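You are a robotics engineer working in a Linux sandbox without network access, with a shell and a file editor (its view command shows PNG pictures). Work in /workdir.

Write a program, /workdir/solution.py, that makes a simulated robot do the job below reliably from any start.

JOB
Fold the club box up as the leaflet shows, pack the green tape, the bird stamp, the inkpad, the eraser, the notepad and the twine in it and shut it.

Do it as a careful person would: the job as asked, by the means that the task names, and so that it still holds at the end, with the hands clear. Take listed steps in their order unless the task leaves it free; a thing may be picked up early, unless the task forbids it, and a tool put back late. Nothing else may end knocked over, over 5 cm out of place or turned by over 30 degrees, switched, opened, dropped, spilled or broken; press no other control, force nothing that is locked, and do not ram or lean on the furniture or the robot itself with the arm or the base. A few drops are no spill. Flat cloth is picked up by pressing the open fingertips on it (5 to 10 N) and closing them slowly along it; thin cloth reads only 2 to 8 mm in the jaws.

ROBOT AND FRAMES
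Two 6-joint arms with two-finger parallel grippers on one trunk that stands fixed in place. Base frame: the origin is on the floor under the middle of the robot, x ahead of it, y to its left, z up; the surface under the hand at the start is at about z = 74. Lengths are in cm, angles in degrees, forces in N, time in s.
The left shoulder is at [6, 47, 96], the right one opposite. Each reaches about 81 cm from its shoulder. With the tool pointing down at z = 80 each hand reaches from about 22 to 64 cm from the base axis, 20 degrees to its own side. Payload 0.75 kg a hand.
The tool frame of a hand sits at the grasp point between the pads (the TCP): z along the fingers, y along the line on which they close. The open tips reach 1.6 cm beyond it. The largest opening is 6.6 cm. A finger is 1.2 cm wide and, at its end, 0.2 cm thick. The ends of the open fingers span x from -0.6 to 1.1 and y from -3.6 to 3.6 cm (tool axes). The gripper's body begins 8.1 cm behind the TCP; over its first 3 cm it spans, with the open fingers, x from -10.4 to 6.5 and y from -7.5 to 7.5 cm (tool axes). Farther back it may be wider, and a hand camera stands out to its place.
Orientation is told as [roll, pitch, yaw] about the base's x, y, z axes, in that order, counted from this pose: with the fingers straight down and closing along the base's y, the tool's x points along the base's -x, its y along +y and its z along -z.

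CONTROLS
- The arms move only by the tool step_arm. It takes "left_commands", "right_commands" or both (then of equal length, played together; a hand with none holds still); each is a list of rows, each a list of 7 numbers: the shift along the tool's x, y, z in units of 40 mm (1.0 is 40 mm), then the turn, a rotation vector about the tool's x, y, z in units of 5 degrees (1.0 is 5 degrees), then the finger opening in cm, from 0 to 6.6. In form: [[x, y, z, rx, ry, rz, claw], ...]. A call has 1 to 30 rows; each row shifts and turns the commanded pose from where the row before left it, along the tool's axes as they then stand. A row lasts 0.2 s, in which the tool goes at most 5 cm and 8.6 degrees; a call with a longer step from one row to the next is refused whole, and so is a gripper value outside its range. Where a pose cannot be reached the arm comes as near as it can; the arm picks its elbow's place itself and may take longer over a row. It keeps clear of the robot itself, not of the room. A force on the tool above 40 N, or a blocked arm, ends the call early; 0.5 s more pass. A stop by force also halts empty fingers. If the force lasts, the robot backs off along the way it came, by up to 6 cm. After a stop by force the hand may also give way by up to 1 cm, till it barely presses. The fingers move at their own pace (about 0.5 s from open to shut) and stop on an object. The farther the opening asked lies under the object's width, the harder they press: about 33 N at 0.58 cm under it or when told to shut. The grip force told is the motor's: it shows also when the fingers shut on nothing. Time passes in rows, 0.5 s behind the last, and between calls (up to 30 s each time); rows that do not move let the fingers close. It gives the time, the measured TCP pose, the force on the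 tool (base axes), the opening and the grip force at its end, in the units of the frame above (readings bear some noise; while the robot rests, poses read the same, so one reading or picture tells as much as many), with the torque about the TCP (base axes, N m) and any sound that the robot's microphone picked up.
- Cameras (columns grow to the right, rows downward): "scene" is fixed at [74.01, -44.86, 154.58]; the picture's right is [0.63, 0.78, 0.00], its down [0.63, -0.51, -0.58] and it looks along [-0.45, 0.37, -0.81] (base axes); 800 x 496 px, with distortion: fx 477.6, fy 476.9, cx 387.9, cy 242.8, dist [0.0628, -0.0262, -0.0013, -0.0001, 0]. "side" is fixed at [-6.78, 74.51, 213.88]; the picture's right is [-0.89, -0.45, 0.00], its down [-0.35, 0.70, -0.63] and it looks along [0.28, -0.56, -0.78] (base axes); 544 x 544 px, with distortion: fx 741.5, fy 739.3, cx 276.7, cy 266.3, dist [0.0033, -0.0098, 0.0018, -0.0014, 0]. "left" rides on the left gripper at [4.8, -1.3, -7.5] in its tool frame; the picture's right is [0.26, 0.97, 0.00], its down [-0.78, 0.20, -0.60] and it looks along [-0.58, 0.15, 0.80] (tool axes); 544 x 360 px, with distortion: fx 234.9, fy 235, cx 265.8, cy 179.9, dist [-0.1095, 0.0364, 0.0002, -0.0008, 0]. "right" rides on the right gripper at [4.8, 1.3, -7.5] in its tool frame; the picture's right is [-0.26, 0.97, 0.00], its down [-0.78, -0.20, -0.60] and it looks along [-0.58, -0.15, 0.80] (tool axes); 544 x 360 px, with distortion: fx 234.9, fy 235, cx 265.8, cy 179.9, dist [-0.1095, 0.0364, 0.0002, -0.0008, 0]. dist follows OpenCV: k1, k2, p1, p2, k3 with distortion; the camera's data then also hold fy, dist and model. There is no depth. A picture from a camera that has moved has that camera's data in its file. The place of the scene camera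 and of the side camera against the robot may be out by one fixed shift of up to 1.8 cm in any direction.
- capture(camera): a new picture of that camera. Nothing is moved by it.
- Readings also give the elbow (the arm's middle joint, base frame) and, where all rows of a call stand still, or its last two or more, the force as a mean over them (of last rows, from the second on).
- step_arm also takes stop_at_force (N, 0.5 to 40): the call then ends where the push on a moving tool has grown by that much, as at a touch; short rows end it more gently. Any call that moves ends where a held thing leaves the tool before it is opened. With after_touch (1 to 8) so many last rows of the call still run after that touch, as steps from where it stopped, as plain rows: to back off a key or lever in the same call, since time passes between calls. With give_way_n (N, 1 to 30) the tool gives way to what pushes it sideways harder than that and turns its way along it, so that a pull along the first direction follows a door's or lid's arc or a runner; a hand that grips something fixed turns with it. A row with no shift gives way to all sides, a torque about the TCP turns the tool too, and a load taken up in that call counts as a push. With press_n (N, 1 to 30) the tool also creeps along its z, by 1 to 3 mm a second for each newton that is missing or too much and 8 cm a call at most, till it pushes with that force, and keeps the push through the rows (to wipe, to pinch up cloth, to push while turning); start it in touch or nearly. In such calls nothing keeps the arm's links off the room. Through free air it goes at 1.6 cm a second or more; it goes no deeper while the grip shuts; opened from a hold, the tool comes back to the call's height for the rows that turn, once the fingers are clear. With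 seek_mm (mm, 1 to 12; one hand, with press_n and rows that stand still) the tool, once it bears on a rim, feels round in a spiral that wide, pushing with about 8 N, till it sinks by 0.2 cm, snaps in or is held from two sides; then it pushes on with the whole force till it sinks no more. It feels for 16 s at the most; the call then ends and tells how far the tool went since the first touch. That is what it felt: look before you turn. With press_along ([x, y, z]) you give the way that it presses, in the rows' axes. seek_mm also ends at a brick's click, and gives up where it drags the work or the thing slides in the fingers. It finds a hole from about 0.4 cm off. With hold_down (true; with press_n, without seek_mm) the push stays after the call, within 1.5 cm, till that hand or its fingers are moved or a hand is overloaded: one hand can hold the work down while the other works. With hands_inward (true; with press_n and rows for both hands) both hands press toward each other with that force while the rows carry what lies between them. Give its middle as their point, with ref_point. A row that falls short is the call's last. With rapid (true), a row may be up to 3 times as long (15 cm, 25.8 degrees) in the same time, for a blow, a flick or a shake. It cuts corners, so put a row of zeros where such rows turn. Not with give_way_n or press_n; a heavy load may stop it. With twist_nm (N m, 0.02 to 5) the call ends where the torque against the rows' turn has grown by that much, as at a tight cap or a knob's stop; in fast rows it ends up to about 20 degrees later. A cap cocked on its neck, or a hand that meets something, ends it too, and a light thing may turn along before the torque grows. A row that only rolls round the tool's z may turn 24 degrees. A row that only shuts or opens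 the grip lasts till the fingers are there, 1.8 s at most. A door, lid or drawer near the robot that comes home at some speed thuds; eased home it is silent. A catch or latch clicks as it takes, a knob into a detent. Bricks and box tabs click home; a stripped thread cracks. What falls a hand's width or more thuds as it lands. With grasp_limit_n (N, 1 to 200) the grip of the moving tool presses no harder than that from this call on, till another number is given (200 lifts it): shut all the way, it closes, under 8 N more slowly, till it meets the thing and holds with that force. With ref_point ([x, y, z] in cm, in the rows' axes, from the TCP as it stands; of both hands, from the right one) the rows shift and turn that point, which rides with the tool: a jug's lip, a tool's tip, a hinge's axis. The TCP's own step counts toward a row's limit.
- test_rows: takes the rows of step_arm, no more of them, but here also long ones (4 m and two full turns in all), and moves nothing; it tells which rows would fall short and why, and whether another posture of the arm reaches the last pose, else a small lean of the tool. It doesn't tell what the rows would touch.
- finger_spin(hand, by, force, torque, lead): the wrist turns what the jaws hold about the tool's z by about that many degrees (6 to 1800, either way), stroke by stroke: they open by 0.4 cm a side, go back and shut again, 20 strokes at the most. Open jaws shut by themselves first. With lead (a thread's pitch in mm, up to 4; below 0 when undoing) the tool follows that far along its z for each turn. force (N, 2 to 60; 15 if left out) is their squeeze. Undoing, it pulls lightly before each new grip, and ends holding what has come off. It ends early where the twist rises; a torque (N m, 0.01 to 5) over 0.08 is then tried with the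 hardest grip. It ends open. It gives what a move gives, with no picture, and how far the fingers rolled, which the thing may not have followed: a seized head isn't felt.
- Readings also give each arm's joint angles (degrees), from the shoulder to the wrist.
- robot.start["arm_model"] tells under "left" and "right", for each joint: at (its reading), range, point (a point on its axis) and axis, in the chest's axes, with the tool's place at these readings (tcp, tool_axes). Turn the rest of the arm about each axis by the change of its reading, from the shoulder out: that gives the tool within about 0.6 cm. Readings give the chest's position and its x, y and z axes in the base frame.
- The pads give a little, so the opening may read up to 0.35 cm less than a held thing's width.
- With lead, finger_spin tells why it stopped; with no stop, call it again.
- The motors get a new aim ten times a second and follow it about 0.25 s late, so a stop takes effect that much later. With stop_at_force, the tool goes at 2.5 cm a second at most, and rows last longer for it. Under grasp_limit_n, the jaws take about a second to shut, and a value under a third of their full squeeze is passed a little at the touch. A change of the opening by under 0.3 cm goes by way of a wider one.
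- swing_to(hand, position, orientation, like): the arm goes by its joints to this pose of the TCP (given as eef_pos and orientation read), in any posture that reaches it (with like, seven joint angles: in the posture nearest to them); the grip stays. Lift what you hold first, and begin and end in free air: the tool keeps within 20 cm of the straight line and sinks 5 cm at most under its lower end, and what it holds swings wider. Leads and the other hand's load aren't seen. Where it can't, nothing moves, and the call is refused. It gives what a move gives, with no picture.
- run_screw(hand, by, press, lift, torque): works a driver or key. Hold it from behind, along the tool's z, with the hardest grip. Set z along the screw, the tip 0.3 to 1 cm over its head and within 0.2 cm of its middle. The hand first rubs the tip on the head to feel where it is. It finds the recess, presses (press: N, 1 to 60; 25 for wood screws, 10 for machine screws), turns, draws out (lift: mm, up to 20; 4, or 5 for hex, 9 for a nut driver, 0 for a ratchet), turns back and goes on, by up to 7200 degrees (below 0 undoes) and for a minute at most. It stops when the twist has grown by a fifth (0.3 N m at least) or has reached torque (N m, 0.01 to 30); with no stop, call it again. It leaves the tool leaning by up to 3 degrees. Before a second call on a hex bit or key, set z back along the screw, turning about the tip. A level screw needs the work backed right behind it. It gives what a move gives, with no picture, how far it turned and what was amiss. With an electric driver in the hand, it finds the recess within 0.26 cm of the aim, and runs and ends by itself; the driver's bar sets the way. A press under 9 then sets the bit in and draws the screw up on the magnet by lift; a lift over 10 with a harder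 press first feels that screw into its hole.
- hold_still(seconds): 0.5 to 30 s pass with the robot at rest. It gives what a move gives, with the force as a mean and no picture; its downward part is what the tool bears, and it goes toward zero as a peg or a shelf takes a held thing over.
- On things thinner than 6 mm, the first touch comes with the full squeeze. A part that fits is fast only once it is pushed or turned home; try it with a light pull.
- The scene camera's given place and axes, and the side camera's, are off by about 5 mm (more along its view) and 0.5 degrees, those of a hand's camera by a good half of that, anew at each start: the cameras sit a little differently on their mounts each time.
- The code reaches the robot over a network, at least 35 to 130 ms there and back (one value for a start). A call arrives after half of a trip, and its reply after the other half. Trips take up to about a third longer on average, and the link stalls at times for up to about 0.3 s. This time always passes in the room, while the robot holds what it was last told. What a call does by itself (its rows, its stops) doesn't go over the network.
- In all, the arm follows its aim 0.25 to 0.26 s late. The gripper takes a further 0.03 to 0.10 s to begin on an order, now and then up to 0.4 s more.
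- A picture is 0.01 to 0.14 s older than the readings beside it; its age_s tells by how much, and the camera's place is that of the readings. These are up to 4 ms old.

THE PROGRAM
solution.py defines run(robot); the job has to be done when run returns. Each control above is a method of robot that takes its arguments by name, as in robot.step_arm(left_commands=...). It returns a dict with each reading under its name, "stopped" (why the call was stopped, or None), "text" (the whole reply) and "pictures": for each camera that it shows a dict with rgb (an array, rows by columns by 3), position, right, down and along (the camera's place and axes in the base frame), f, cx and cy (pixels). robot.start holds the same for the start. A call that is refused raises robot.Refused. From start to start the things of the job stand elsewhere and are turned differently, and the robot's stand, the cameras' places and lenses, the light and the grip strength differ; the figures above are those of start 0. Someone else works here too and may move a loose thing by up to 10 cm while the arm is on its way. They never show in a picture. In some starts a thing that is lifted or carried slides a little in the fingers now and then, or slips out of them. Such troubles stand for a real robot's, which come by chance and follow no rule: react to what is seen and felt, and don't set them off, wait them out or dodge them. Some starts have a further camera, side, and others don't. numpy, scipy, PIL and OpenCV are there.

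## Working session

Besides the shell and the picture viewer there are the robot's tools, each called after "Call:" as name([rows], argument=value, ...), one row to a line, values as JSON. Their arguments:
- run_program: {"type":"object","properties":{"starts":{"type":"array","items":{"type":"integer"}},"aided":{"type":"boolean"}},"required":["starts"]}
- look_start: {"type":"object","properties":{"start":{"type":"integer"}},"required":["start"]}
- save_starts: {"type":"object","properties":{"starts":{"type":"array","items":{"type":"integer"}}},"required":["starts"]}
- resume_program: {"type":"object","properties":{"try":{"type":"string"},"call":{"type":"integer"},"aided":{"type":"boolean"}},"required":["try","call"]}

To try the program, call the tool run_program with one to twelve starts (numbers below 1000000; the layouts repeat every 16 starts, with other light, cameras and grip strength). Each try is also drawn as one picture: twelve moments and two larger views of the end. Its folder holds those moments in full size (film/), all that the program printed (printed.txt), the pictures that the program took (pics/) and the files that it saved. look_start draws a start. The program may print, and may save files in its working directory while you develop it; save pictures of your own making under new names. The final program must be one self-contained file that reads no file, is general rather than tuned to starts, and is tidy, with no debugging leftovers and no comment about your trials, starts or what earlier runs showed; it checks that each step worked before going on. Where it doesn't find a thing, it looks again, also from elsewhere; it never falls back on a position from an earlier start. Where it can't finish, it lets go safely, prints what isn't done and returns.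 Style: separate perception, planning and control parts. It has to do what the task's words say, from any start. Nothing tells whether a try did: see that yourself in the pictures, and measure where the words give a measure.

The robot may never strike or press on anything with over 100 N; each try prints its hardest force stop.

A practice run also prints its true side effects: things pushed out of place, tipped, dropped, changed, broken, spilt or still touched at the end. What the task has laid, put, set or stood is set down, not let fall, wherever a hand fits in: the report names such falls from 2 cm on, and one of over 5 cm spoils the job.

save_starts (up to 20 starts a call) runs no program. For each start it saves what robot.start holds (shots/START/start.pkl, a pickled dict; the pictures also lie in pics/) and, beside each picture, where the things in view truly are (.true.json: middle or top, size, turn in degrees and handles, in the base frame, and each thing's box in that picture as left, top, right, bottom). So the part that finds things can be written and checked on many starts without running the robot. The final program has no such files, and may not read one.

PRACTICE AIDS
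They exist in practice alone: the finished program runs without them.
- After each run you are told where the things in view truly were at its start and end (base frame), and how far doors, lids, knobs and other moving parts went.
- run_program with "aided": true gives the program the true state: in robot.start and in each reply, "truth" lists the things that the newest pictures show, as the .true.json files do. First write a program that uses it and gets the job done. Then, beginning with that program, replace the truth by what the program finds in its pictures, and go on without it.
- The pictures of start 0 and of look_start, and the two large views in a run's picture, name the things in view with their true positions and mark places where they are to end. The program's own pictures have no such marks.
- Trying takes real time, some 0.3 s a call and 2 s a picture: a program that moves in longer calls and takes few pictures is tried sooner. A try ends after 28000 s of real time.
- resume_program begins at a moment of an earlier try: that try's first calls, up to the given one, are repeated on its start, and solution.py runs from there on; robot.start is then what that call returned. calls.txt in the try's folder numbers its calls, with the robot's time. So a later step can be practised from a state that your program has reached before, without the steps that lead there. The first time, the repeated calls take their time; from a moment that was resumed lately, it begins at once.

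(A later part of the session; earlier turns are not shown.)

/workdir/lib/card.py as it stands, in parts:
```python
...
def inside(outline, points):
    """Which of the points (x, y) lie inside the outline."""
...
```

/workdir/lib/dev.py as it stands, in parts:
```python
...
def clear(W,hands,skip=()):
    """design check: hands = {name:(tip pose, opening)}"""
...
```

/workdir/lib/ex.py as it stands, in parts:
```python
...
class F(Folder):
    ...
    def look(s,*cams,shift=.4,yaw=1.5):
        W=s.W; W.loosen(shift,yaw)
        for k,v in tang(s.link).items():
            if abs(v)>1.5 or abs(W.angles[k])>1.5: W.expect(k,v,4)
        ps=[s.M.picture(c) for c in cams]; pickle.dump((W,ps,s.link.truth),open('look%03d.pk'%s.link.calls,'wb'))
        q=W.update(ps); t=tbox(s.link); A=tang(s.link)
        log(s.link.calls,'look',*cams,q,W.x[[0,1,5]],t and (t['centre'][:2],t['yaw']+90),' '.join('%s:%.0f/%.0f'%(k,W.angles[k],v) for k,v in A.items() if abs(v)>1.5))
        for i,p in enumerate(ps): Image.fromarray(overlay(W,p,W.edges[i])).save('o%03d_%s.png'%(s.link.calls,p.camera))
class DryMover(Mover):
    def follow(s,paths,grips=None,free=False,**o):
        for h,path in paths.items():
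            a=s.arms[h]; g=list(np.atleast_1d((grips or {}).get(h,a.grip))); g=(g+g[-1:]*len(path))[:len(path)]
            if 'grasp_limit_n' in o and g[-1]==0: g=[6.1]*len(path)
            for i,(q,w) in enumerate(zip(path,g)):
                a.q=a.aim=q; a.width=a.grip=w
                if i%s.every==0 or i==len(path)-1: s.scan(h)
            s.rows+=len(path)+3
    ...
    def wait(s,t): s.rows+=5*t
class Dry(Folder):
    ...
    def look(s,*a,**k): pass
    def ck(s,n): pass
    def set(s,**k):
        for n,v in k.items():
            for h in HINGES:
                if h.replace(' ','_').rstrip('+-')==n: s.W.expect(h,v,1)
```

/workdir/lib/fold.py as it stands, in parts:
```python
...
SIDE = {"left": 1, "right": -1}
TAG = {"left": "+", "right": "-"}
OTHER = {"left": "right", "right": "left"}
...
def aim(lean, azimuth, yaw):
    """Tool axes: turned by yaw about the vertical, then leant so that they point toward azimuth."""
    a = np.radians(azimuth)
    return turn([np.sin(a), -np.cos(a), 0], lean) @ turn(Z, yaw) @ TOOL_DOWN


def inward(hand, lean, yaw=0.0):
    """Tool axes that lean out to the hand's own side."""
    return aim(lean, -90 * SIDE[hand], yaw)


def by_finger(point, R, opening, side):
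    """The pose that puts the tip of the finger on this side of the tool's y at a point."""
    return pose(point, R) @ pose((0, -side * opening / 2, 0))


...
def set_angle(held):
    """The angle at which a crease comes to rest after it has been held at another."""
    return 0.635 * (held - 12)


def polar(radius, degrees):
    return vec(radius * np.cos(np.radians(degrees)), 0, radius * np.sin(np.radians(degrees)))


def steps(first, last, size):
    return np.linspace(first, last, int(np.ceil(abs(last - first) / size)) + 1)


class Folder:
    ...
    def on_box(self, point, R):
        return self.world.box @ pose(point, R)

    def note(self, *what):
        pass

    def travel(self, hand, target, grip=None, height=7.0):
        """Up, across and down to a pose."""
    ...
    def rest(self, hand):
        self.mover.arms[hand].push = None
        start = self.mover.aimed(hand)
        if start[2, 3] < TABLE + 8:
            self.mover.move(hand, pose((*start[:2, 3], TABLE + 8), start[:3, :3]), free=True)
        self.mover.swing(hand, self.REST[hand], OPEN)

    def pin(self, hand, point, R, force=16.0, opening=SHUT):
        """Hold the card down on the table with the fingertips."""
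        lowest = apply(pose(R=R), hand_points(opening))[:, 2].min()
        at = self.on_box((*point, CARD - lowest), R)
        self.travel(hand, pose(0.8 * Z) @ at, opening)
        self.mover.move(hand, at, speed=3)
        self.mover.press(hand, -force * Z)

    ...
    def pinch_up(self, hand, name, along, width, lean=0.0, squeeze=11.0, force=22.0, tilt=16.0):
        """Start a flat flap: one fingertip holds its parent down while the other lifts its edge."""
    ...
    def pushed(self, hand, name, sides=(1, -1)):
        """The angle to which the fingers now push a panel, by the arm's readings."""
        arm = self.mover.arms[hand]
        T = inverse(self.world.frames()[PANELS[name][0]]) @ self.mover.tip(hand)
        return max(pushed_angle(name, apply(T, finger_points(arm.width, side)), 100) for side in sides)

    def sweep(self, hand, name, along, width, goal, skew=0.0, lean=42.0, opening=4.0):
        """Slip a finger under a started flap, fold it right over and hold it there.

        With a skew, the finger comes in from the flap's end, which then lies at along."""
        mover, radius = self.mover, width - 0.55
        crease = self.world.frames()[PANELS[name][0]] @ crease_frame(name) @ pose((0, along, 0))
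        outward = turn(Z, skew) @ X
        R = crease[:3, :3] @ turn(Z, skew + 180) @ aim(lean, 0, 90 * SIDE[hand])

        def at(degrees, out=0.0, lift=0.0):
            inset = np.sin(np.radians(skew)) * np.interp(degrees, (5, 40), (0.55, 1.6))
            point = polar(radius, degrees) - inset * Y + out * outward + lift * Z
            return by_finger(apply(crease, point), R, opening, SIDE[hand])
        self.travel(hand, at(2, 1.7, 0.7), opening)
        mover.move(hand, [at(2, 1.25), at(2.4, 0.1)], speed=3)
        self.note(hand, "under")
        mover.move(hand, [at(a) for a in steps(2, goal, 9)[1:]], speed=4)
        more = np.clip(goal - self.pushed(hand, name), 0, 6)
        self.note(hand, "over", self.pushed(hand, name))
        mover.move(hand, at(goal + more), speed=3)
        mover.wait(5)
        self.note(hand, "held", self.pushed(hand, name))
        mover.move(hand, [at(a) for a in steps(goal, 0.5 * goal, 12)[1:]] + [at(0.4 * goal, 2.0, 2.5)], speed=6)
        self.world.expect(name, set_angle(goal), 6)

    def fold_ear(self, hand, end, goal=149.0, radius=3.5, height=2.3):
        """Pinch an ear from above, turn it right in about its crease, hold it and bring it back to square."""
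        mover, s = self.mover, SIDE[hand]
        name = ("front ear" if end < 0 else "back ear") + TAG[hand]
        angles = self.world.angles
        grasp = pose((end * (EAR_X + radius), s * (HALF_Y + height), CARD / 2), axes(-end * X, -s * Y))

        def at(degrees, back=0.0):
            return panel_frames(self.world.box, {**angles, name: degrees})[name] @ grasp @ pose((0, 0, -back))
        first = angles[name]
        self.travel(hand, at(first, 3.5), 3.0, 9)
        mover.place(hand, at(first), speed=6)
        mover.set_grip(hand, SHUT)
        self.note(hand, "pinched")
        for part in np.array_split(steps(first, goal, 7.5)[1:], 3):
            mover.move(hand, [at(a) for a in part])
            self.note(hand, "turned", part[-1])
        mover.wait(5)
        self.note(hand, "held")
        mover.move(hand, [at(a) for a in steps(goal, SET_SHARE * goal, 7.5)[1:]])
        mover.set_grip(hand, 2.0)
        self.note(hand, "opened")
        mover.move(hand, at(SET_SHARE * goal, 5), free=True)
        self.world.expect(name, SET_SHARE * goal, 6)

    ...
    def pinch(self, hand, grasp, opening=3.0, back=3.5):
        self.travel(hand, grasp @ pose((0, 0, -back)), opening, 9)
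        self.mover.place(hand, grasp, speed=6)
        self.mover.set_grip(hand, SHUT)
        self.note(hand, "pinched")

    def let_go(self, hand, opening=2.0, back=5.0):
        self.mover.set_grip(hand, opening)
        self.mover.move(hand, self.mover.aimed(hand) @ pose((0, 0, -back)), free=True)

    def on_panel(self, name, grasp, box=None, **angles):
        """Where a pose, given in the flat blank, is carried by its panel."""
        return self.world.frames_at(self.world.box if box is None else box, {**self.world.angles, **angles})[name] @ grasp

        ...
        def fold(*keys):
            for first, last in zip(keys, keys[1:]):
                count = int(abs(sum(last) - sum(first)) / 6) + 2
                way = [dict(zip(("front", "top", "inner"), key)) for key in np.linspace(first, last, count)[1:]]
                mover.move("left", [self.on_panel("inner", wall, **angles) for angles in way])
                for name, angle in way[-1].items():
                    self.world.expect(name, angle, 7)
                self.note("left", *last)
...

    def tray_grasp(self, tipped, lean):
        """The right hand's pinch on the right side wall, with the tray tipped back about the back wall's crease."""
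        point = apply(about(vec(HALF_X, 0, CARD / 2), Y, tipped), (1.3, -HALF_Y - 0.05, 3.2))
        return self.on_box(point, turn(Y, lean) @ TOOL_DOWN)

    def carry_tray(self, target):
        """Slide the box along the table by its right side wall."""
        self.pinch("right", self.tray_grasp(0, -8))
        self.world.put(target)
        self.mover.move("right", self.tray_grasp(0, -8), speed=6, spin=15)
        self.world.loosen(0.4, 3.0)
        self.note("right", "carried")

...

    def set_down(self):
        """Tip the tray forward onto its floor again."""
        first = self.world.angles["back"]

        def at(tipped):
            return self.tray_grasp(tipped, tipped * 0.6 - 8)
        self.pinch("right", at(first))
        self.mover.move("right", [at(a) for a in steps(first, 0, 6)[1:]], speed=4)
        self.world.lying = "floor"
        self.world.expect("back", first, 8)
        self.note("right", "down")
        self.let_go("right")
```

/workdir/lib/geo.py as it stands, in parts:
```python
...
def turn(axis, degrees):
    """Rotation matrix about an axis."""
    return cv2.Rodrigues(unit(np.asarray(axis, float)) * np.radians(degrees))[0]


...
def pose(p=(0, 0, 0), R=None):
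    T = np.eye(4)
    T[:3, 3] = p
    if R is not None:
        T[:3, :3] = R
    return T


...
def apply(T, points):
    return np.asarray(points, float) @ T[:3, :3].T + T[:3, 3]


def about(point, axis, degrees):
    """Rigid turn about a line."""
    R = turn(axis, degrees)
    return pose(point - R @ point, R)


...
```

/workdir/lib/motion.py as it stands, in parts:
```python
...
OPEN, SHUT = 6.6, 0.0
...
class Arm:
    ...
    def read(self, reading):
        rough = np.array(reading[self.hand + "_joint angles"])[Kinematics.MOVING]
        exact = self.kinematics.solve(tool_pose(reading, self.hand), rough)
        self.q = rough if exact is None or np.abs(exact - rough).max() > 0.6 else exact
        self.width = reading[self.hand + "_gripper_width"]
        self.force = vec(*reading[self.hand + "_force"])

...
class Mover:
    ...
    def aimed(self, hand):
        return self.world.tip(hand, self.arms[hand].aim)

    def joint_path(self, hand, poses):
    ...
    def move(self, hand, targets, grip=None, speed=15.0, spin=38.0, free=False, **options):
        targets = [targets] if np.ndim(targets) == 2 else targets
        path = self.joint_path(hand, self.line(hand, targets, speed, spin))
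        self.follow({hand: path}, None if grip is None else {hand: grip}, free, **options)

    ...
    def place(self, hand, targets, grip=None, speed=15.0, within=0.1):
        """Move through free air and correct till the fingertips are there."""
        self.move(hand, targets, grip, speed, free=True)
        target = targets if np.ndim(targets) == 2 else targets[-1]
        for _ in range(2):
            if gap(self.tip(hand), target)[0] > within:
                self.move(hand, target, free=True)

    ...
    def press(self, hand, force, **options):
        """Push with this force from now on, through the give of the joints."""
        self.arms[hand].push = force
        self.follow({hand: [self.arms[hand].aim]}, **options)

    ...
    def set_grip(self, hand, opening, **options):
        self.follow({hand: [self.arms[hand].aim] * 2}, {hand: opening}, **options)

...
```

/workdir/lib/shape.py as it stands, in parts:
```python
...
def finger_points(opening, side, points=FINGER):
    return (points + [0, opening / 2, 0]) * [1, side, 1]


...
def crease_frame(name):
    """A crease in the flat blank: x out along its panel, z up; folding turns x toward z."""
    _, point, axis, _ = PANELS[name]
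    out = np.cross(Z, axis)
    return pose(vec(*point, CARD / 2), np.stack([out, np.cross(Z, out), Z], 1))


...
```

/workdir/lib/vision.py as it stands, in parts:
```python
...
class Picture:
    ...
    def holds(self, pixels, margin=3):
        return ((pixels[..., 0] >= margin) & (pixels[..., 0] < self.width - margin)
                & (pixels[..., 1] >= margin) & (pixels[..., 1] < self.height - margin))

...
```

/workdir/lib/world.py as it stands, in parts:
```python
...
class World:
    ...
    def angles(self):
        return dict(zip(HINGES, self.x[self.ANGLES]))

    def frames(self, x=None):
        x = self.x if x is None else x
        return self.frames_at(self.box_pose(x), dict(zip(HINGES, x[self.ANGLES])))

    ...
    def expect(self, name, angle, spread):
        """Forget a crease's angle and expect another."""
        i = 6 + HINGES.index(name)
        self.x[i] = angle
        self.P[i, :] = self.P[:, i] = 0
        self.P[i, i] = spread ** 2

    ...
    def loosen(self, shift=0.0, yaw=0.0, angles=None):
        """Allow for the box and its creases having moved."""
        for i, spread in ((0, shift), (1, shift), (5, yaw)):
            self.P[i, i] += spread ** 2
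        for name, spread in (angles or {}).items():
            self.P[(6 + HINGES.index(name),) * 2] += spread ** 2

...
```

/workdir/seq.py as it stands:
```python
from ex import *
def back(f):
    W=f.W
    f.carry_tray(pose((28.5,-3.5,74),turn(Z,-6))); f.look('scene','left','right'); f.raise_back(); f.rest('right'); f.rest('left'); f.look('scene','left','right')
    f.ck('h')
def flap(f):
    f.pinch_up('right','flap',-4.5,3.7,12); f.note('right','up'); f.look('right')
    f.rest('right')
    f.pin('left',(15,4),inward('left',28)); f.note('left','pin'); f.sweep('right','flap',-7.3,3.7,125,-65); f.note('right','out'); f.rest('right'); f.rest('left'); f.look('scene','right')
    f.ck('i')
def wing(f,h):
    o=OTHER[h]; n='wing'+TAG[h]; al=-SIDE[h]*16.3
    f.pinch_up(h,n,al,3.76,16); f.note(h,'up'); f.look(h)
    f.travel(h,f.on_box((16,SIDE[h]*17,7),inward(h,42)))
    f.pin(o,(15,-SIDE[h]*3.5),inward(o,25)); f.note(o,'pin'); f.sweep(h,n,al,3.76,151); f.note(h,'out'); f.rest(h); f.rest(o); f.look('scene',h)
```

View /workdir/v/a.png

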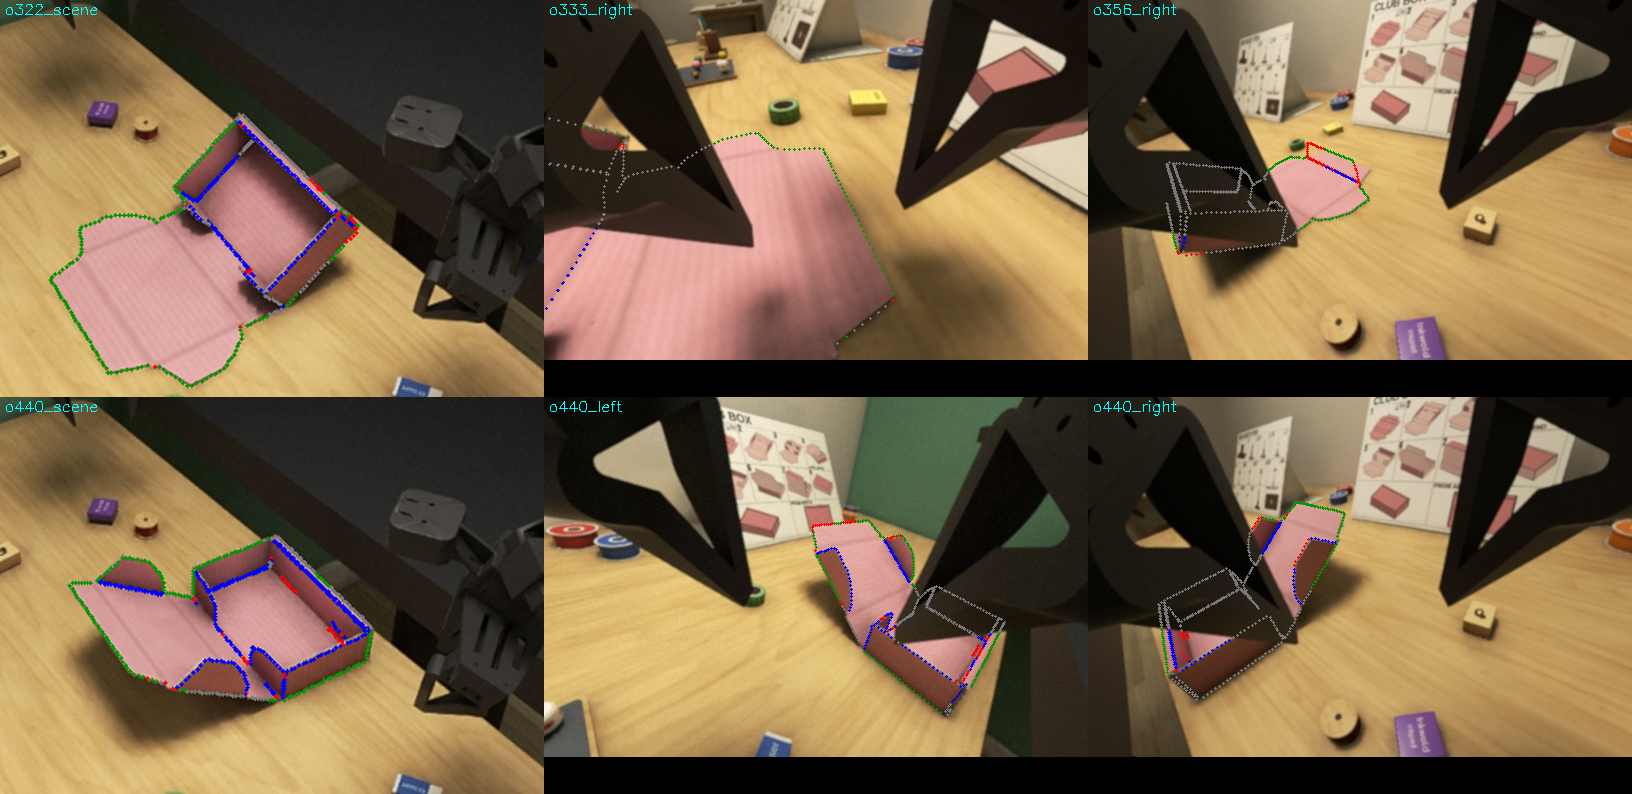

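```bash
cd /workdir && python - <<'E'
s=open('lib/fold.py').read()
a=s.index('    def sweep('); b=s.index('    def fold_ear(')
s=s[:a]+'''    def sweep_way(self, hand, name, along, width, skew=0.0, lean=42.0, opening=4.0):
        """The poses in which a fingertip lies behind a flap, by the flap's angle.

        With a skew, the finger comes in from the flap's end, which then lies at along."""
        radius = width - 0.55
        crease = self.world.frames()[PANELS[name][0]] @ crease_frame(name) @ pose((0, along, 0))
        outward = turn(Z, skew) @ X
        R = crease[:3, :3] @ turn(Z, skew + 180) @ aim(lean, 0, 90 * SIDE[hand])

        def at(degrees, out=0.0, lift=0.0):
            inset = np.sin(np.radians(skew)) * np.interp(degrees, (5, 40), (1.0, 1.8))
            point = polar(radius, degrees) - inset * Y + out * outward + lift * Z
            return by_finger(apply(crease, point), R, opening, SIDE[hand])
        return at

    def slip_under(self, hand, at, out=1.25, opening=4.0):
        self.travel(hand, at(2, out + 0.45, 0.7), opening)
        self.mover.move(hand, [at(2, out), at(2.4, 0.1)], speed=3)
        self.note(hand, "under")

    def sweep(self, hand, name, at, goal):
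        """Fold a flap right over with the finger that lies under it, and hold it there."""
        mover = self.mover
        mover.move(hand, [at(a) for a in steps(2, goal, 9)[1:]], speed=4)
        more = np.clip(goal - self.pushed(hand, name), 0, 6)
        self.note(hand, "over", self.pushed(hand, name))
        mover.move(hand, at(goal + more), speed=3)
        mover.wait(5)
        self.note(hand, "held", self.pushed(hand, name))
        mover.move(hand, [at(a) for a in steps(goal, 0.5 * goal, 12)[1:]] + [at(0.4 * goal, 2.0, 2.5)], speed=6)
        self.world.expect(name, set_angle(goal), 6)

'''+s[b:]
a=s.index('    def set_down(')
s=s[:a]+'''    def tip_forward(self, hand, goal):
        """Press on the floor of the tipped tray till it stands at this angle."""
        def at(tipped, off=0.0):
            point = apply(about(vec(HALF_X, 0, CARD / 2), Y, tipped), (-1.5, 2.5 * SIDE[hand], CARD + 0.1 + off))
            return self.on_box(point, turn(Y, 0.8 * tipped) @ inward(hand, 12))
        first = self.world.angles["back"]
        self.travel(hand, at(first, 7), SHUT, 13)
        self.mover.place(hand, at(first, 1), speed=8)
        self.mover.move(hand, [at(a) for a in steps(first, goal, 8)], speed=4)
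        self.note(hand, "tipped forward")
        return at

    def fold_flap(self, goal=140.0):
        """Lift the lid off the table, put a finger under its flap, pin the lid and fold the flap over."""
        first = self.world.angles["back"]
        floor = self.tip_forward("left", first - 14)
        way = self.sweep_way("right", "flap", -7.3, 3.7, -65)
        self.slip_under("right", way, 2.0)
        self.mover.move("left", [floor(first), floor(first, 7)], speed=6)
        self.note("left", "off")
        self.pin("left", (15, 2.5), inward("left", 28), 20, height=13)
        self.note("left", "pinned")
        self.sweep("right", "flap", way, goal)

    def fold_wing(self, hand, goal=151.0):
        name, along = "wing" + TAG[hand], -SIDE[hand] * 16.3
        self.pinch_up(hand, name, along, 3.76, 16)
        self.travel(hand, self.on_box((16, SIDE[hand] * 17, 7), inward(hand, 42)))
        self.pin(OTHER[hand], (14.5, -SIDE[hand] * 3.5), inward(OTHER[hand], 25))
        way = self.sweep_way(hand, name, along, 3.76)
        self.slip_under(hand, way)
        self.sweep(hand, name, way, goal)

    def set_down(self):
        """Tip the tray forward onto its floor again."""
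        first = self.world.angles["back"]
        floor = self.tip_forward("right", 0)
        self.world.lying = "floor"
        self.world.expect("back", first, 8)
        self.mover.move("right", floor(0, 7), free=True)
'''
s=s.replace('''    def pin(self, hand, point, R, force=16.0, opening=SHUT):''','''    def pin(self, hand, point, R, force=16.0, opening=SHUT, height=7.0):''').replace("self.travel(hand, pose(0.8 * Z) @ at, opening)","self.travel(hand, pose(0.8 * Z) @ at, opening, height)")
open('lib/fold.py','w').write(s)
E
cat > t12.py <<'E'
import sys; sys.path[:0]=['lib']
from seq import *
try:
    f=Dry(pose((28.8,-3.5,74),turn(Z,-5))); f.set(side=89,front_ear=90,back_ear=87,front=90,top=81,inner=99,back=38); f.W.lying='back'; f.rest('left'); f.rest('right'); f.M.worst={}
    f.fold_flap(); f.note('right','out'); f.rest('right'); f.rest('left'); f.note('right','rest')
    for h in ('right','left'):
        f.fold_wing(h); f.rest(h); f.rest(OTHER[h]); f.note(h,'rest')
    f.set_down(); f.note('right','down')
except Trouble as e: print(e)
E
python t12.py
```

```text
  12 l tipped forward | reach 0.4 floor 0.0 front 0.0 top 0.0 inner 0.0 front ear+ 0.0
  18 r under | reach 4.6 flap 0.0
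  20 l off | reach 0.7 floor 0.0 top 0.2 inner 0.3
  24 l pinned | reach 0.4 lid 0.0
  28 r over 147.6 | reach 4.6 hands 4.6 flap 0.3
  34 r held 147.6 | hands 4.7
  36 r out | reach 5.8 hands 4.6
  43 r rest | reach 4.6
  47 r pressed | lid 0.0 wing- 0.3
  49 r squeezed | lid 0.0 wing- 0.1
  52 r lifted | lid 0.0 wing- 0.1
  66 r under | reach 5.0 lid 0.0 wing- 0.0
  70 r over 153.7 | hands 5.7 wing- 0.3
  76 r held 153.7 | hands 5.7
  85 r rest | reach 4.9 hands 5.9
  90 l pressed | lid 0.0 wing+ 0.3
  91 l squeezed | lid 0.0 wing+ 0.1
  95 l lifted | reach 1.7 lid 0.0 wing+ 0.1
 108 l under | reach 1.8 lid 0.0 wing+ 0.0
 112 l over 153.7 | hands 5.7 wing+ 0.3
 118 l held 153.7 | hands 5.7
 127 l rest | hands 5.9
 136 r tipped forward | plat 3.8 floor 0.0 front 0.0 top 0.0 inner 0.0 side- 0.0 front ear- 0.0
 137 r down | 
```

```bash
cd /workdir && cat > t14.py <<'E'
import sys; sys.path[:0]=['lib']
from seq import *
f=Dry(pose((28.8,-3.5,74),turn(Z,-5))); f.set(side=89,front_ear=90,back_ear=87,front=90,top=81,inner=99,back=38); f.W.lying='back'
for x,y,k,lean in ((-1.5,2.5,.8,12),(-0.5,3.5,.65,22),(0,3,.6,25),(0.5,3,.5,25),(0.5,3,.6,22)):
  for t in (45,38,20,0):
    f.set(back=t)
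    point = apply(about(vec(HALF_X, 0, CARD / 2), Y, t), (x,y, CARD + 0.1)); T=f.on_box(point, turn(Y, k * t) @ inward('left', lean))
    print(x,y,k,lean,t,clear(f.W,{'left':(T,0)},('floor',)))
E
python t14.py
```

```text
-1.5 2.5 0.8 12 45 l reach 58 plat 12.3 low 4.95 body 7.0 
-1.5 2.5 0.8 12 38 l reach 56 plat 11.7 low 4.34 body 7.8 
-1.5 2.5 0.8 12 20 l reach 53 plat 8.5 low 2.51 body 9.4 
-1.5 2.5 0.8 12 0 l reach 49 plat 4.6 low 0.19 body 8.1 
-0.5 3.5 0.65 22 45 l reach 53 plat 13.1 low 4.24 body 7.2 inner:0.8 side+:0.6
-0.5 3.5 0.65 22 38 l reach 52 plat 11.8 low 3.72 body 7.8 side+:0.7
-0.5 3.5 0.65 22 20 l reach 49 plat 8.6 low 2.14 body 7.6 
-0.5 3.5 0.65 22 0 l reach 46 plat 5.8 low 0.15 body 6.3 
0 3 0.6 25 45 l reach 53 plat 12.8 low 3.89 body 7.1 side+:0.6
0 3 0.6 25 38 l reach 51 plat 11.6 low 3.41 body 7.6 side+:0.8
0 3 0.6 25 20 l reach 48 plat 8.7 low 1.97 body 6.9 
0 3 0.6 25 0 l reach 46 plat 6.3 low 0.13 body 5.8 
0.5 3 0.5 25 45 l reach 52 plat 12.4 low 3.57 body 7.8 front:0.7 side+:0.5
0.5 3 0.5 25 38 l reach 51 plat 11.3 low 3.13 body 7.6 side+:0.6
0.5 3 0.5 25 20 l reach 48 plat 8.9 low 1.81 body 6.9 
0.5 3 0.5 25 0 l reach 46 plat 6.8 low 0.13 body 5.8 
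0.5 3 0.6 22 45 l reach 54 plat 13.3 low 3.55 body 7.0 
0.5 3 0.6 22 38 l reach 53 plat 12.1 low 3.12 body 7.6 
0.5 3 0.6 22 20 l reach 50 plat 9.3 low 1.81 body 7.3 
0.5 3 0.6 22 0 l reach 47 plat 6.7 low 0.15 body 6.3 
```

```bash
cd /workdir && python - <<'E'
s=open('lib/fold.py').read()
s=s.replace("(-1.5, 2.5 * SIDE[hand], CARD + 0.1 + off)","(-0.3, 2.5 * SIDE[hand], CARD + 0.1 + off)").replace("turn(Y, 0.8 * tipped) @ inward(hand, 12)","turn(Y, 0.65 * tipped) @ inward(hand, 21)")
s+='''
    def behind(self, name, point, R, off=0.0, **angles):
        """The pose in which the shut fingers touch a panel's outer face, their tip behind a point of it."""
        frame = self.on_panel(name, np.eye(4), **angles)
        local = pose((*point, 0), frame[:3, :3].T @ self.world.box[:3, :3] @ R)
        fingers = apply(local, np.vstack([finger_points(SHUT, side) for side in (1, -1)]))
        local[2, 3] -= fingers[inside(OUTLINES[name], fingers), 2].max() + off
        return frame @ local

    def close_lid(self):
        mover = self.mover

        def lid_at(total, off=0.0, out=0.0):
            keys = (35, 90, 150, 180)
            R = aim(np.interp(total, keys, (72, 60, 42, 32)), np.interp(total, keys, (90, 118, 100, 90)), np.interp(total, keys, (90, 118, 100, 90)))
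            T = self.behind("lid", (19.2, np.interp(total, keys[:2], (-7.2, -6.0))), R, off, back=min(total, 90), lid=max(total - 90, 0))
            return pose(-out * self.world.box[:3, 1]) @ T

        def flap_at(lid, flap, off=0.0):
            return self.behind("flap", (HALF_X + WALL + LID + 1.7, 5.0), aim(55, -68, -68), off, back=90, lid=lid, flap=flap)
        self.pinch("left", self.on_box((-5.27, 5.5, 3.2), inward("left", 45, -90)))
        mover.press("left", -8 * Z)
        first = self.world.angles["back"]
        self.travel("right", lid_at(first, 0.7, 3.5), SHUT)
        mover.move("right", lid_at(first, 0.7), speed=5)
        self.note("right", "under")
        for last in (60, 90, 120, 138, 148):
            mover.move("right", [lid_at(a) for a in steps(first, last, 6)[1:]], speed=6)
            first = last
            self.world.expect("back", min(last, 90), 5)
            self.world.expect("lid", max(last - 90, 0), 5)
            self.note("right", last)
        mover.arms["left"].push = None
        mover.set_grip("left", 2.0)
        mover.move("left", mover.aimed("left") @ pose((0, 0, -6.5)), free=True)
        self.note("left", "out")
        self.lid_at, self.flap_at = lid_at, flap_at
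        flap = self.world.angles["flap"]
        mover.move("left", flap_at(58, flap, 1.5) @ pose((0, 0, -3)), SHUT, free=True)
        mover.move("left", [flap_at(58, flap, 1.0), flap_at(58, 106)], speed=4)
        self.note("left", "tucked")
        way = steps(58, 73, 1.5)[1:]
        mover.follow({"left": mover.joint_path("left", [flap_at(a, 106) for a in way]),
                      "right": mover.joint_path("right", [lid_at(90 + a) for a in way])})
        self.world.expect("lid", 73, 5)
        self.world.expect("flap", 100, 5)
        self.note("right", "in")
        mover.move("left", pose(Z) @ flap_at(73, 106, 1.5) @ pose((0, 0, -4)), free=True)
        self.note("left", "away")
        for last in (82, 90):
            mover.move("right", lid_at(90 + last), speed=3)
            self.note("right", last)
        mover.press("right", -15 * Z)
        mover.wait(6)
        self.note("right", "pressed")
        mover.arms["right"].push = None
        mover.move("right", pose(4 * Z) @ lid_at(180), speed=3)
        self.note("right", "off")
'''
open('lib/fold.py','w').write(s)
E
cat > t14.py <<'E'
import sys; sys.path[:0]=['lib']
from seq import *
f=Dry(pose((35,-4,74),turn(Z,-3))); f.set(side=89,front_ear=90,back_ear=87,front=90,top=81,inner=99,back=30,wing=90,flap=82); f.rest('left'); f.rest('right'); f.M.worst={}
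f.close_lid()
f.set(flap=82)
L=f.on_box((-5.27, 5.5, 3.2), inward("left", 45, -90))
for t in (30,45,60,90,120,138,148):
    f.set(back=min(t,90),lid=max(t-90,0)); print(t,clear(f.W,{'left':(L,.8),'right':(f.lid_at(t),0)}))
for l in (58,65,73):
    f.set(lid=l,flap=106); print(l,clear(f.W,{'left':(f.flap_at(l,106),0),'right':(f.lid_at(90+l),0)}))
E
python t14.py
```

```text
  10 l pinched | front 0.0 top 0.0 inner 0.0 side+ 0.4 front ear+ 0.0
  16 r under | body 1.6 front 0.0 top 0.0 inner 0.0 side+ 0.4 front ear+ 0.0
  18 r 60 | body 2.6 lid 0.0 flap 0.0 wing- 0.0
  21 r 90 | lid 0.0 flap 0.0 wing- 0.0
  23 r 120 | lid 0.0 flap 0.0 wing- 0.0
  24 r 138 | lid 0.0 flap 0.0 wing- 0.0
  25 r 148 | lid 0.0 flap 0.0 wing- 0.1
  27 l out | lid 0.0 flap 0.0 side+ 0.4 wing+ 0.0
  31 l tucked | lid 0.2 flap 0.0
  36 r in | plat 2.8 lid 0.0 flap 0.0 wing- 0.0
  37 l away | plat 2.4
  38 r 82 | lid 0.0 flap 0.0 wing- 0.5
  39 r 90 | lid 0.0 flap 0.0 wing- 0.0
  46 r pressed | lid 0.0 flap 0.0 wing- 0.0
  48 r off | lid 0.0 flap 0.0 wing- 0.2
30 l reach 39 plat 5.9 low 2.86 body 5.4 front:0.0 top:0.1 inner:0.1 side+:0.4 front ear+:0.3 | r reach 49 plat 27.9 low 2.22 body 2.2 lid:0.1 wing-:0.0 | hands 24.3
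45 l reach 39 plat 5.9 low 2.86 body 5.4 front:0.0 top:0.1 inner:0.1 side+:0.4 front ear+:0.3 | r reach 49 plat 27.2 low 5.71 body 5.7 lid:0.1 flap:0.6 wing-:0.2 | hands 22.4
60 l reach 39 plat 5.9 low 2.86 body 5.4 front:0.0 top:0.1 inner:0.1 side+:0.4 front ear+:0.3 | r reach 49 plat 26.0 low 9.07 body 9.1 lid:0.0 flap:0.1 wing-:0.5 | hands 20.2
90 l reach 39 plat 5.9 low 2.86 body 5.4 front:0.0 top:0.1 inner:0.1 side+:0.4 front ear+:0.3 | r reach 47 plat 22.2 low 13.00 body 13.0 lid:0.0 flap:0.1 wing-:0.5 | hands 14.9
120 l reach 39 plat 5.9 low 2.86 body 5.4 front:0.0 top:0.1 inner:0.1 side+:0.4 front ear+:0.3 wing+:0.5 | r reach 41 plat 16.2 low 12.22 body 13.7 lid:0.0 flap:0.5 wing-:0.5 | hands 13.3
138 l reach 39 plat 5.9 low 2.86 body 5.4 front:0.0 top:0.1 inner:0.1 lid:0.7 flap:0.6 side+:0.4 front ear+:0.3 wing+:0.0 | r reach 38 plat 12.9 low 10.62 body 13.0 lid:0.0 flap:0.6 | hands 13.4
148 l reach 39 plat 5.9 low 2.86 body 5.4 front:0.0 top:0.1 inner:0.1 lid:0.0 flap:0.0 side+:0.4 front ear+:0.3 wing+:0.0 | r reach 37 plat 11.1 low 9.43 body 12.4 lid:0.0 flap:0.7 | hands 12.5
58 l reach 35 plat 4.8 low 8.09 body 8.8 lid:0.2 flap:0.0 | r reach 37 plat 11.1 low 9.43 body 12.4 lid:0.0 flap:0.7 | hands 10.6
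65 l reach 35 plat 3.9 low 6.91 body 7.6 lid:0.1 flap:0.0 | r reach 37 plat 10.0 low 8.49 body 11.8 lid:0.0 flap:0.8 | hands 10.6
73 l reach 35 plat 2.8 low 5.50 body 6.2 top:0.8 lid:0.1 flap:0.0 | r reach 36 plat 8.8 low 7.33 body 11.1 lid:0.0 flap:0.8 | hands 10.6
```

```bash
cd /workdir && python - <<'E'
s=open('lib/fold.py').read()
s=s.replace('''        self.pinch("left", self.on_box((-5.27, 5.5, 3.2), inward("left", 45, -90)))
        mover.press("left", -8 * Z)
''','''        self.pin("left", (-5.35, 7.2), inward("left", 48, -90), 13, level=WALL + CARD, height=9)
        self.note("left", "pinned")
''').replace('''        mover.set_grip("left", 2.0)
        mover.move("left", mover.aimed("left") @ pose((0, 0, -6.5)), free=True)
''','''        mover.move("left", pose(vec(-1, 2, 2)) @ mover.aimed("left"), free=True)
''')
s=s.replace("opening=SHUT, height=7.0):","opening=SHUT, height=7.0, level=CARD):").replace("(*point, CARD - lowest)","(*point, level - lowest)")
s=s.replace("(35, 90, 150, 180)","(30, 90, 150, 180)").replace("(72, 60, 42, 32)","(68, 60, 42, 32)").replace("(19.2, np.interp","(18.9, np.interp")
open('lib/fold.py','w').write(s)
s=open('t14.py').read().replace('L=f.on_box((-5.27, 5.5, 3.2), inward("left", 45, -90))','L=f.on_box((-5.35, 7.2, 5.0), inward("left", 48, -90))').replace('(L,.8)','(L,0)').replace("f.close_lid()","f.note=lambda *a:0; f.close_lid()").replace("138,148)","138,148,165,180)")
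open('t14.py','w').write(s)
E
python t14.py
cat > solution.py <<'E'
import sys; sys.path[:0]=['/workdir/lib','/workdir']
from seq import *
@guard
def run(robot):
    f=F(robot,'034_start5/h')
    f.fold_flap(); f.note('right','out'); f.rest('right'); f.rest('left'); f.look('scene','right'); f.ck('i')
    if f.W.angles['flap']<40: return
    for h in ('right','left'):
        f.fold_wing(h); f.rest(h); f.rest(OTHER[h]); f.look('scene',h)
    f.ck('k')
    f.set_down(); f.note('right','down'); f.rest('right'); f.look('scene','left','right')
    f.carry_tray(pose((35,-4,74),turn(Z,-3))); f.let_go('right'); f.rest('right'); f.look('scene','left','right'); f.ck('l')
    f.close_lid(); f.rest('left'); f.rest('right'); f.M.wait(5); f.look('scene','left','right')
E
```

```text
30 l reach 37 plat 6.0 low 4.64 body 6.6 front:0.1 top:0.0 inner:0.0 front ear+:0.2 | r reach 49 plat 27.7 low 2.65 body 2.7 lid:0.0 wing-:0.0 | hands 26.4
45 l reach 37 plat 6.0 low 4.64 body 6.6 front:0.1 top:0.0 inner:0.0 front ear+:0.2 | r reach 49 plat 27.5 low 6.06 body 6.1 lid:0.1 flap:0.7 wing-:0.0 | hands 24.4
60 l reach 37 plat 6.0 low 4.64 body 6.6 front:0.1 top:0.0 inner:0.0 front ear+:0.2 | r reach 49 plat 26.3 low 9.19 body 9.2 lid:0.0 flap:0.3 wing-:0.4 | hands 22.2
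90 l reach 37 plat 6.0 low 4.64 body 6.6 front:0.1 top:0.0 inner:0.0 front ear+:0.2 | r reach 47 plat 22.1 low 12.70 body 12.7 lid:0.0 flap:0.1 wing-:0.4 | hands 17.7
120 l reach 37 plat 6.0 low 4.64 body 6.6 front:0.1 top:0.0 inner:0.0 front ear+:0.2 | r reach 41 plat 16.2 low 11.97 body 13.4 lid:0.0 flap:0.6 wing-:0.4 | hands 15.8
138 l reach 37 plat 6.0 low 4.64 body 6.6 front:0.1 top:0.0 inner:0.0 front ear+:0.2 | r reach 38 plat 13.0 low 10.41 body 12.8 lid:0.0 wing-:0.7 | hands 14.5
148 l reach 37 plat 6.0 low 4.64 body 6.6 front:0.1 top:0.0 inner:0.0 lid:0.7 flap:0.7 front ear+:0.2 | r reach 37 plat 11.3 low 9.27 body 12.2 lid:0.0 | hands 13.8
165 l reach 37 plat 6.0 low 4.64 body 6.6 front:0.1 top:0.0 inner:0.0 lid:0.0 flap:0.0 front ear+:0.2 wing+:0.3 | r reach 36 plat 8.7 low 6.95 body 10.9 lid:0.0 | hands 11.8
180 l reach 37 plat 6.0 low 4.64 body 6.6 front:0.1 top:0.0 inner:0.0 lid:0.4 flap:0.4 front ear+:0.2 | r reach 36 plat 7.1 low 4.65 body 9.4 lid:0.0 | hands 10.4
58 l reach 35 plat 4.8 low 8.09 body 8.8 lid:0.2 flap:0.0 | r reach 37 plat 11.3 low 9.27 body 12.2 lid:0.0 | hands 10.6
65 l reach 35 plat 3.9 low 6.91 body 7.6 lid:0.1 flap:0.0 | r reach 37 plat 10.2 low 8.36 body 11.7 lid:0.0 | hands 10.6
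73 l reach 35 plat 2.8 low 5.50 body 6.2 top:0.8 lid:0.1 flap:0.0 | r reach 36 plat 9.0 low 7.24 body 11.1 lid:0.0 | hands 10.6
```

Call:
resume_program(try="034_start5", call=322, aided=true)

```text
start 5: the program ran to its end; ended at 661 s after 71 calls; force stops 0; side effects: club box lid is still touched; picture: runs/035_start5/film.png
truly, at the start (base frame, cm): club box middle [34.8, -8.9, 74.1], turned -97.0 degrees; green tape middle [51.4, 9.8, 74.9], turned 176.0 degrees; club box inside top [34.9, -8.9, 74.3], turned -97.0 degrees; bird stamp middle [48.2, -32.4, 75.0], turned -174.0 degrees; inkpad middle [33.7, -33.4, 74.9], turned -136.0 degrees; eraser middle [32.4, 21.2, 74.8], turned -60.0 degrees; notepad middle [61.3, 8.1, 74.8], turned -108.0 degrees; twine middle [30.8, -27.5, 75.0], turned -108.0 degrees; club box left side middle [36.1, 2.4, 74.1], turned to 0.0 degrees (shut 90.0, open 0.0); club box left front ear middle [28.0, 3.4, 74.1], turned to -0.0 degrees (shut 90.0, open 0.0); club box right back ear middle [41.2, -21.2, 74.1], turned to 0.0 degrees (shut 90.0, open 0.0); club box left back ear middle [43.9, 1.5, 74.1], turned to 0.0 degrees (shut 90.0, open 0.0); club box right lid wing middle [49.0, -21.0, 74.1], turned to 0.0 degrees (shut 90.0, open 0.0); club box right side middle [33.4, -20.3, 74.1], turned to 0.0 degrees (shut 90.0, open 0.0); club box front wall middle [26.9, -8.0, 74.1], turned to -0.0 degrees (shut 90.0, open 0.0); club box wall top middle [24.3, -7.7, 74.1], turned to -0.0 degrees (shut 90.0, open 0.0)
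truly, at the end (base frame, cm): club box middle [26.2, 3.1, 77.3], turned -114.0 degrees; green tape middle [51.4, 9.8, 74.9], turned 176.0 degrees; club box inside top [26.4, 3.0, 77.3], turned -114.0 degrees; bird stamp middle [48.2, -32.4, 75.0], turned -174.0 degrees; inkpad middle [33.7, -33.4, 74.9], turned -136.0 degrees; eraser middle [32.4, 21.2, 74.8], turned -60.0 degrees; notepad middle [61.3, 8.1, 74.8], turned -108.0 degrees; twine middle [30.8, -27.5, 75.0], turned -108.0 degrees; club box left lid wing middle [43.8, 6.4, 74.2], turned to 0.9 degrees (shut 90.0, open 0.0); club box lid middle [39.3, -2.9, 74.1], turned to 0.0 degrees (shut 90.0, open 0.0); club box lid flap middle [45.7, -5.7, 74.2], turned to 0.3 degrees (shut 90.0, open 0.0); club box left back ear middle [34.3, 6.7, 76.1], turned to 85.0 degrees (shut 90.0, open 0.0); club box back wall middle [32.6, 0.2, 74.2], turned to 33.2 degrees (shut 90.0, open 0.0); club box left side middle [31.2, 10.9, 79.1], turned to 88.7 degrees (shut 90.0, open 0.0); club box right back ear middle [28.8, -5.4, 76.2], turned to 86.2 degrees (shut 90.0, open 0.0); club box right lid wing middle [35.3, -12.4, 74.2], turned to 1.2 degrees (shut 90.0, open 0.0)
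truly, parts that move: club box left side turns from 90 (shut) to 0 (open) degrees: 0 at the start, 0 to 88.8 on the way, 88.7 at the end; club box left front ear turns from 90 (shut) to 0 (open) degrees: -0 at the start, -0 to -0 on the way, -0 at the end; club box right back ear turns from 90 (shut) to 0 (open) degrees: 0 at the start, 0 to 88.7 on the way, 86.2 at the end; club box left back ear turns from 90 (shut) to 0 (open) degrees: 0 at the start, 0 to 88.5 on the way, 85 at the end; club box right lid wing turns from 90 (shut) to 0 (open) degrees: 0 at the start, 0 to 1.3 on the way, 1.2 at the end; club box right side turns from 90 (shut) to 0 (open) degrees: 0 at the start, 0 to 91.2 on the way, 88.6 at the end; club box front wall turns from 90 (shut) to 0 (open) degrees: -0 at the start, -0 to 89.4 on the way, 89.4 at the end; club box wall top turns from 90 (shut) to 0 (open) degrees: -0 at the start, -0 to 81.4 on the way, 81.4 at the end
```

```bash
cd /workdir && cat runs/035*/log.txt
```

```text
330 tipped forward l [0.2  2.66 2.47] F [ 8 -7 -4] w 0.0 23.0 | [28.7, -3.5, 75.3] -5.0 12 side+=89 back ear+=86 inner=98 top=81 front=89 back=37 back ear-=87 side-=89
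335 under r [23.11 -5.2   1.46] F [-6 -4  2] w 3.98 0.0 | [28.6, -3.4, 74.1] -5.0  
336 off l [4.97 2.65 9.05] F [-10   9   1] w 0.0 23.7 | [28.6, -3.4, 74.1] -5.0  
341 pinned l [14.94  2.48  0.27] F [ 15 -12  18] w 0.0 23.8 | [27.2, 2.0, 77.2] -26.0 32 back=32
342 over 150.46 r [17.47 -4.43  3.21] F [10  5 -5] w 3.98 0.1 | [27.1, 2.1, 77.2] -26.0 32 
344 held 148.4 r [17.46 -4.38  3.35] F [ 6  3 -4] w 3.98 0.0 | [27.1, 2.1, 77.2] -26.0 32 
345 out r [22.32 -6.12  6.12] F [ 1  0 -5] w 3.98 0.1 | [27.1, 2.1, 77.2] -26.0 32 
351 look scene right 0.12 [28.21 -3.62 -4.56] ([26.9, 2.2], -25.0) side+:90/89 top:81/81 front:90/89 inner:98/98 back ear+:86/86
CK i 351
356 pressed r [16.28 -9.4   0.21] F [ 7 11 20] w 6.5 0.1 | [26.9, 2.3, 77.2] -25.0 33 
357 squeezed r [15.98 -9.17  0.21] F [ 3  7 18] w 3.62 4.8 | [26.6, 1.2, 77.2] -25.0 33 
359 lifted r [15.74 -8.4   0.39] F [ 0  5 17] w 0.0 17.5 | [26.3, 0.2, 77.2] -26.0 33 
375 under r [ 16.64 -11.1    1.45] F [ -6 -11  12] w 4.0 0.1 | [26.7, 1.4, 77.2] -25.0 33 
376 over 160.01 r [16.21 -4.62  2.52] F [-5 -4  4] w 4.0 0.0 | [26.7, 1.4, 77.2] -25.0 33 
378 held 161.41 r [16.3  -4.49  2.5 ] F [-3 -3  3] w 4.0 0.1 | [26.7, 1.4, 77.2] -25.0 33 
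385 look scene right 0.15 [27.45 -4.05 -5.23] ([26.5, 1.5], -24.0) side+:89/89 top:81/81 front:88/89 back ear+:85/85 inner:98/98
390 pressed l [16.27  9.47  0.21] F [ 1 -2 22] w 6.6 0.1 | [26.6, 1.4, 77.2] -24.0 33 
391 squeezed l [16.28  9.59  0.21] F [ 2 -2 26] w 6.25 9.7 | [26.6, 1.6, 77.2] -24.0 33 
393 lifted l [15.76  8.68  0.6 ] F [-1 -3 17] w 1.8 2.3 | [26.2, 3.0, 77.3] -24.0 33 
ERR [('run', 64), ('run', 9), ('fold_wing', 334), ('pinch_up', 125), ('move', 163), ('joint_path', 90)] motion.Trouble: the left hand cannot reach [44.4  1.8 75. ]
```

```bash
cd /workdir && python - <<'E'
s=open('lib/fold.py').read()
a=s.index('    def tray_grasp('); b=s.index('    def fold_wing(')
s=s[:a]+'''    def tray_grasp(self, hand, tipped):
        """A pinch on the hand's own side wall, with the tray tipped back about the back wall's crease."""
        point = apply(about(vec(HALF_X, 0, CARD / 2), Y, tipped), (0.3, SIDE[hand] * (HALF_Y + 0.05), 3.6))
        return self.on_box(point, turn(Y, 0.58 * tipped - 10) @ TOOL_DOWN) @ pose((0, 0, 0.7))

    def carry_tray(self, hand, target):
        """Slide the box along the table by the side wall that the hand holds."""
        self.world.put(target)
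        self.mover.move(hand, self.tray_grasp(hand, 0), speed=6, spin=15)
        self.world.loosen(0.4, 3.0)
        self.note(hand, "carried")

    def tip_tray(self, hand, first, last):
        self.mover.move(hand, [self.tray_grasp(hand, a) for a in steps(first, last, 6)[1:]], speed=5)
        self.note(hand, "tipped", last)

    def raise_back(self, goal=98.0):
        """Fold the back wall square to the floor, by standing the tray on it. The left hand keeps hold."""
        self.pin("right", (12.5, -4.0), inward("right", 28), 20)
        self.world.lying = "back"
        self.tip_tray("left", 0, 50)
        self.world.expect("back", 50, 5)
        self.tip_tray("left", 50, goal)
        self.world.expect("back", 90, 5)
        self.mover.wait(5)
        self.tip_tray("left", goal, 44)
        self.world.expect("back", 44, 7)

    def fold_flap(self, goal=140.0):
        """Lift the lid by tipping the tray, put a finger under its flap, pin the lid and fold the flap over."""
        self.mover.arms["right"].push = None
        way = self.sweep_way("right", "flap", -7.3, 3.7, -65)
        self.travel("right", way(2, 2.5, 6), 4.0)
        self.tip_tray("left", 44, 24)
        self.slip_under("right", way, 2.0)
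        self.tip_tray("left", 24, 44)
        self.let_go("left", 3.0)
        self.note("left", "off")
        self.pin("left", (14.5, 2.5), inward("left", 28), 20, height=13)
        self.note("left", "pinned")
        self.sweep("right", "flap", way, goal)

'''+s[b:]
a=s.index('    def set_down('); b=s.index('    def behind(')
s=s[:a]+'''    def set_down(self, hand):
        """Tip the tray forward onto its floor again, and keep hold of it."""
        first = self.world.angles["back"]
        self.pinch(hand, self.tray_grasp(hand, first))
        self.tip_tray(hand, first, -4)
        self.world.lying = "floor"
        self.world.expect("back", first, 8)

'''+s[b:]
open('lib/fold.py','w').write(s)
E
cat > seq.py <<'E'
from ex import *
def back_flap(f,goal=140):
    f.pinch('left',f.tray_grasp('left',0)); f.carry_tray('left',pose((28.5,-2.5,74),turn(Z,-5))); f.look('scene','left','right'); f.raise_back(); f.look('scene','left','right'); f.ck('h')
    f.fold_flap(goal); f.note('right','out'); f.rest('right'); f.rest('left'); f.look('scene','right'); f.ck('i')
def wings(f):
    for h in ('right','left'):
        f.fold_wing(h); f.rest(h); f.rest(OTHER[h]); f.look('scene',h)
    f.ck('k')
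    f.set_down('right'); f.carry_tray('right',pose((35,-4,74),turn(Z,-3))); f.let_go('right'); f.rest('right'); f.look('scene','left','right'); f.ck('l')
E
cat > t12.py <<'E'
import sys; sys.path[:0]=['lib']
from seq import *
try:
    f=Dry(pose((34.6,-6.5,74),turn(Z,-2))); f.set(side=89,front_ear=90,back_ear=87,front=90,top=81,inner=99); f.rest('left'); f.rest('right'); f.M.worst={}
    back_flap(f); wings(f)
except Trouble as e: print(e)
f.W.lying='back'; f.W.put(pose((28.5,-2.5,74),turn(Z,-5)))
for t in (0,44,70,92):
    f.set(back=t); print(t,clear(f.W,{'left':(f.tray_grasp('left',t),.2),'right':(f.on_box((12.5,-4,.3),inward('right',28)),0)}))
E
python t12.py
```

```text
  10 l pinched | side+ 0.0
  12 l carried | side+ 0.0 back ear+ 0.0
  20 l tipped 50 | reach 5.8 hands 4.2 lid 0.0 side+ 0.0
the left hand cannot reach [37.1  6.  79.4]
0 l reach 45 plat 5.3 low 2.83 body 10.7 side+:0.0 | r reach 45 plat 17.0 low 0.17 body 5.3 lid:0.0 | hands 8.6
44 l reach 53 plat 14.4 low 5.54 body 13.4 side+:0.0 | r reach 45 plat 17.0 low 0.17 body 5.3 lid:0.0 | hands 4.0
70 l reach 59 plat 18.6 low 5.49 body 9.6 side+:0.0 | r reach 45 plat 17.0 low 0.17 body 5.3 top:0.3 inner:0.3 lid:0.0 side-:0.0 front ear-:0.6 | hands 3.6
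92 l reach 64 plat 20.8 low 4.49 body 5.2 side+:0.0 | r reach 45 plat 17.0 low 0.17 body 5.3 floor:0.5 front:0.0 top:0.1 inner:0.0 lid:0.0 side-:0.0 front ear-:0.0 | hands 3.6
```

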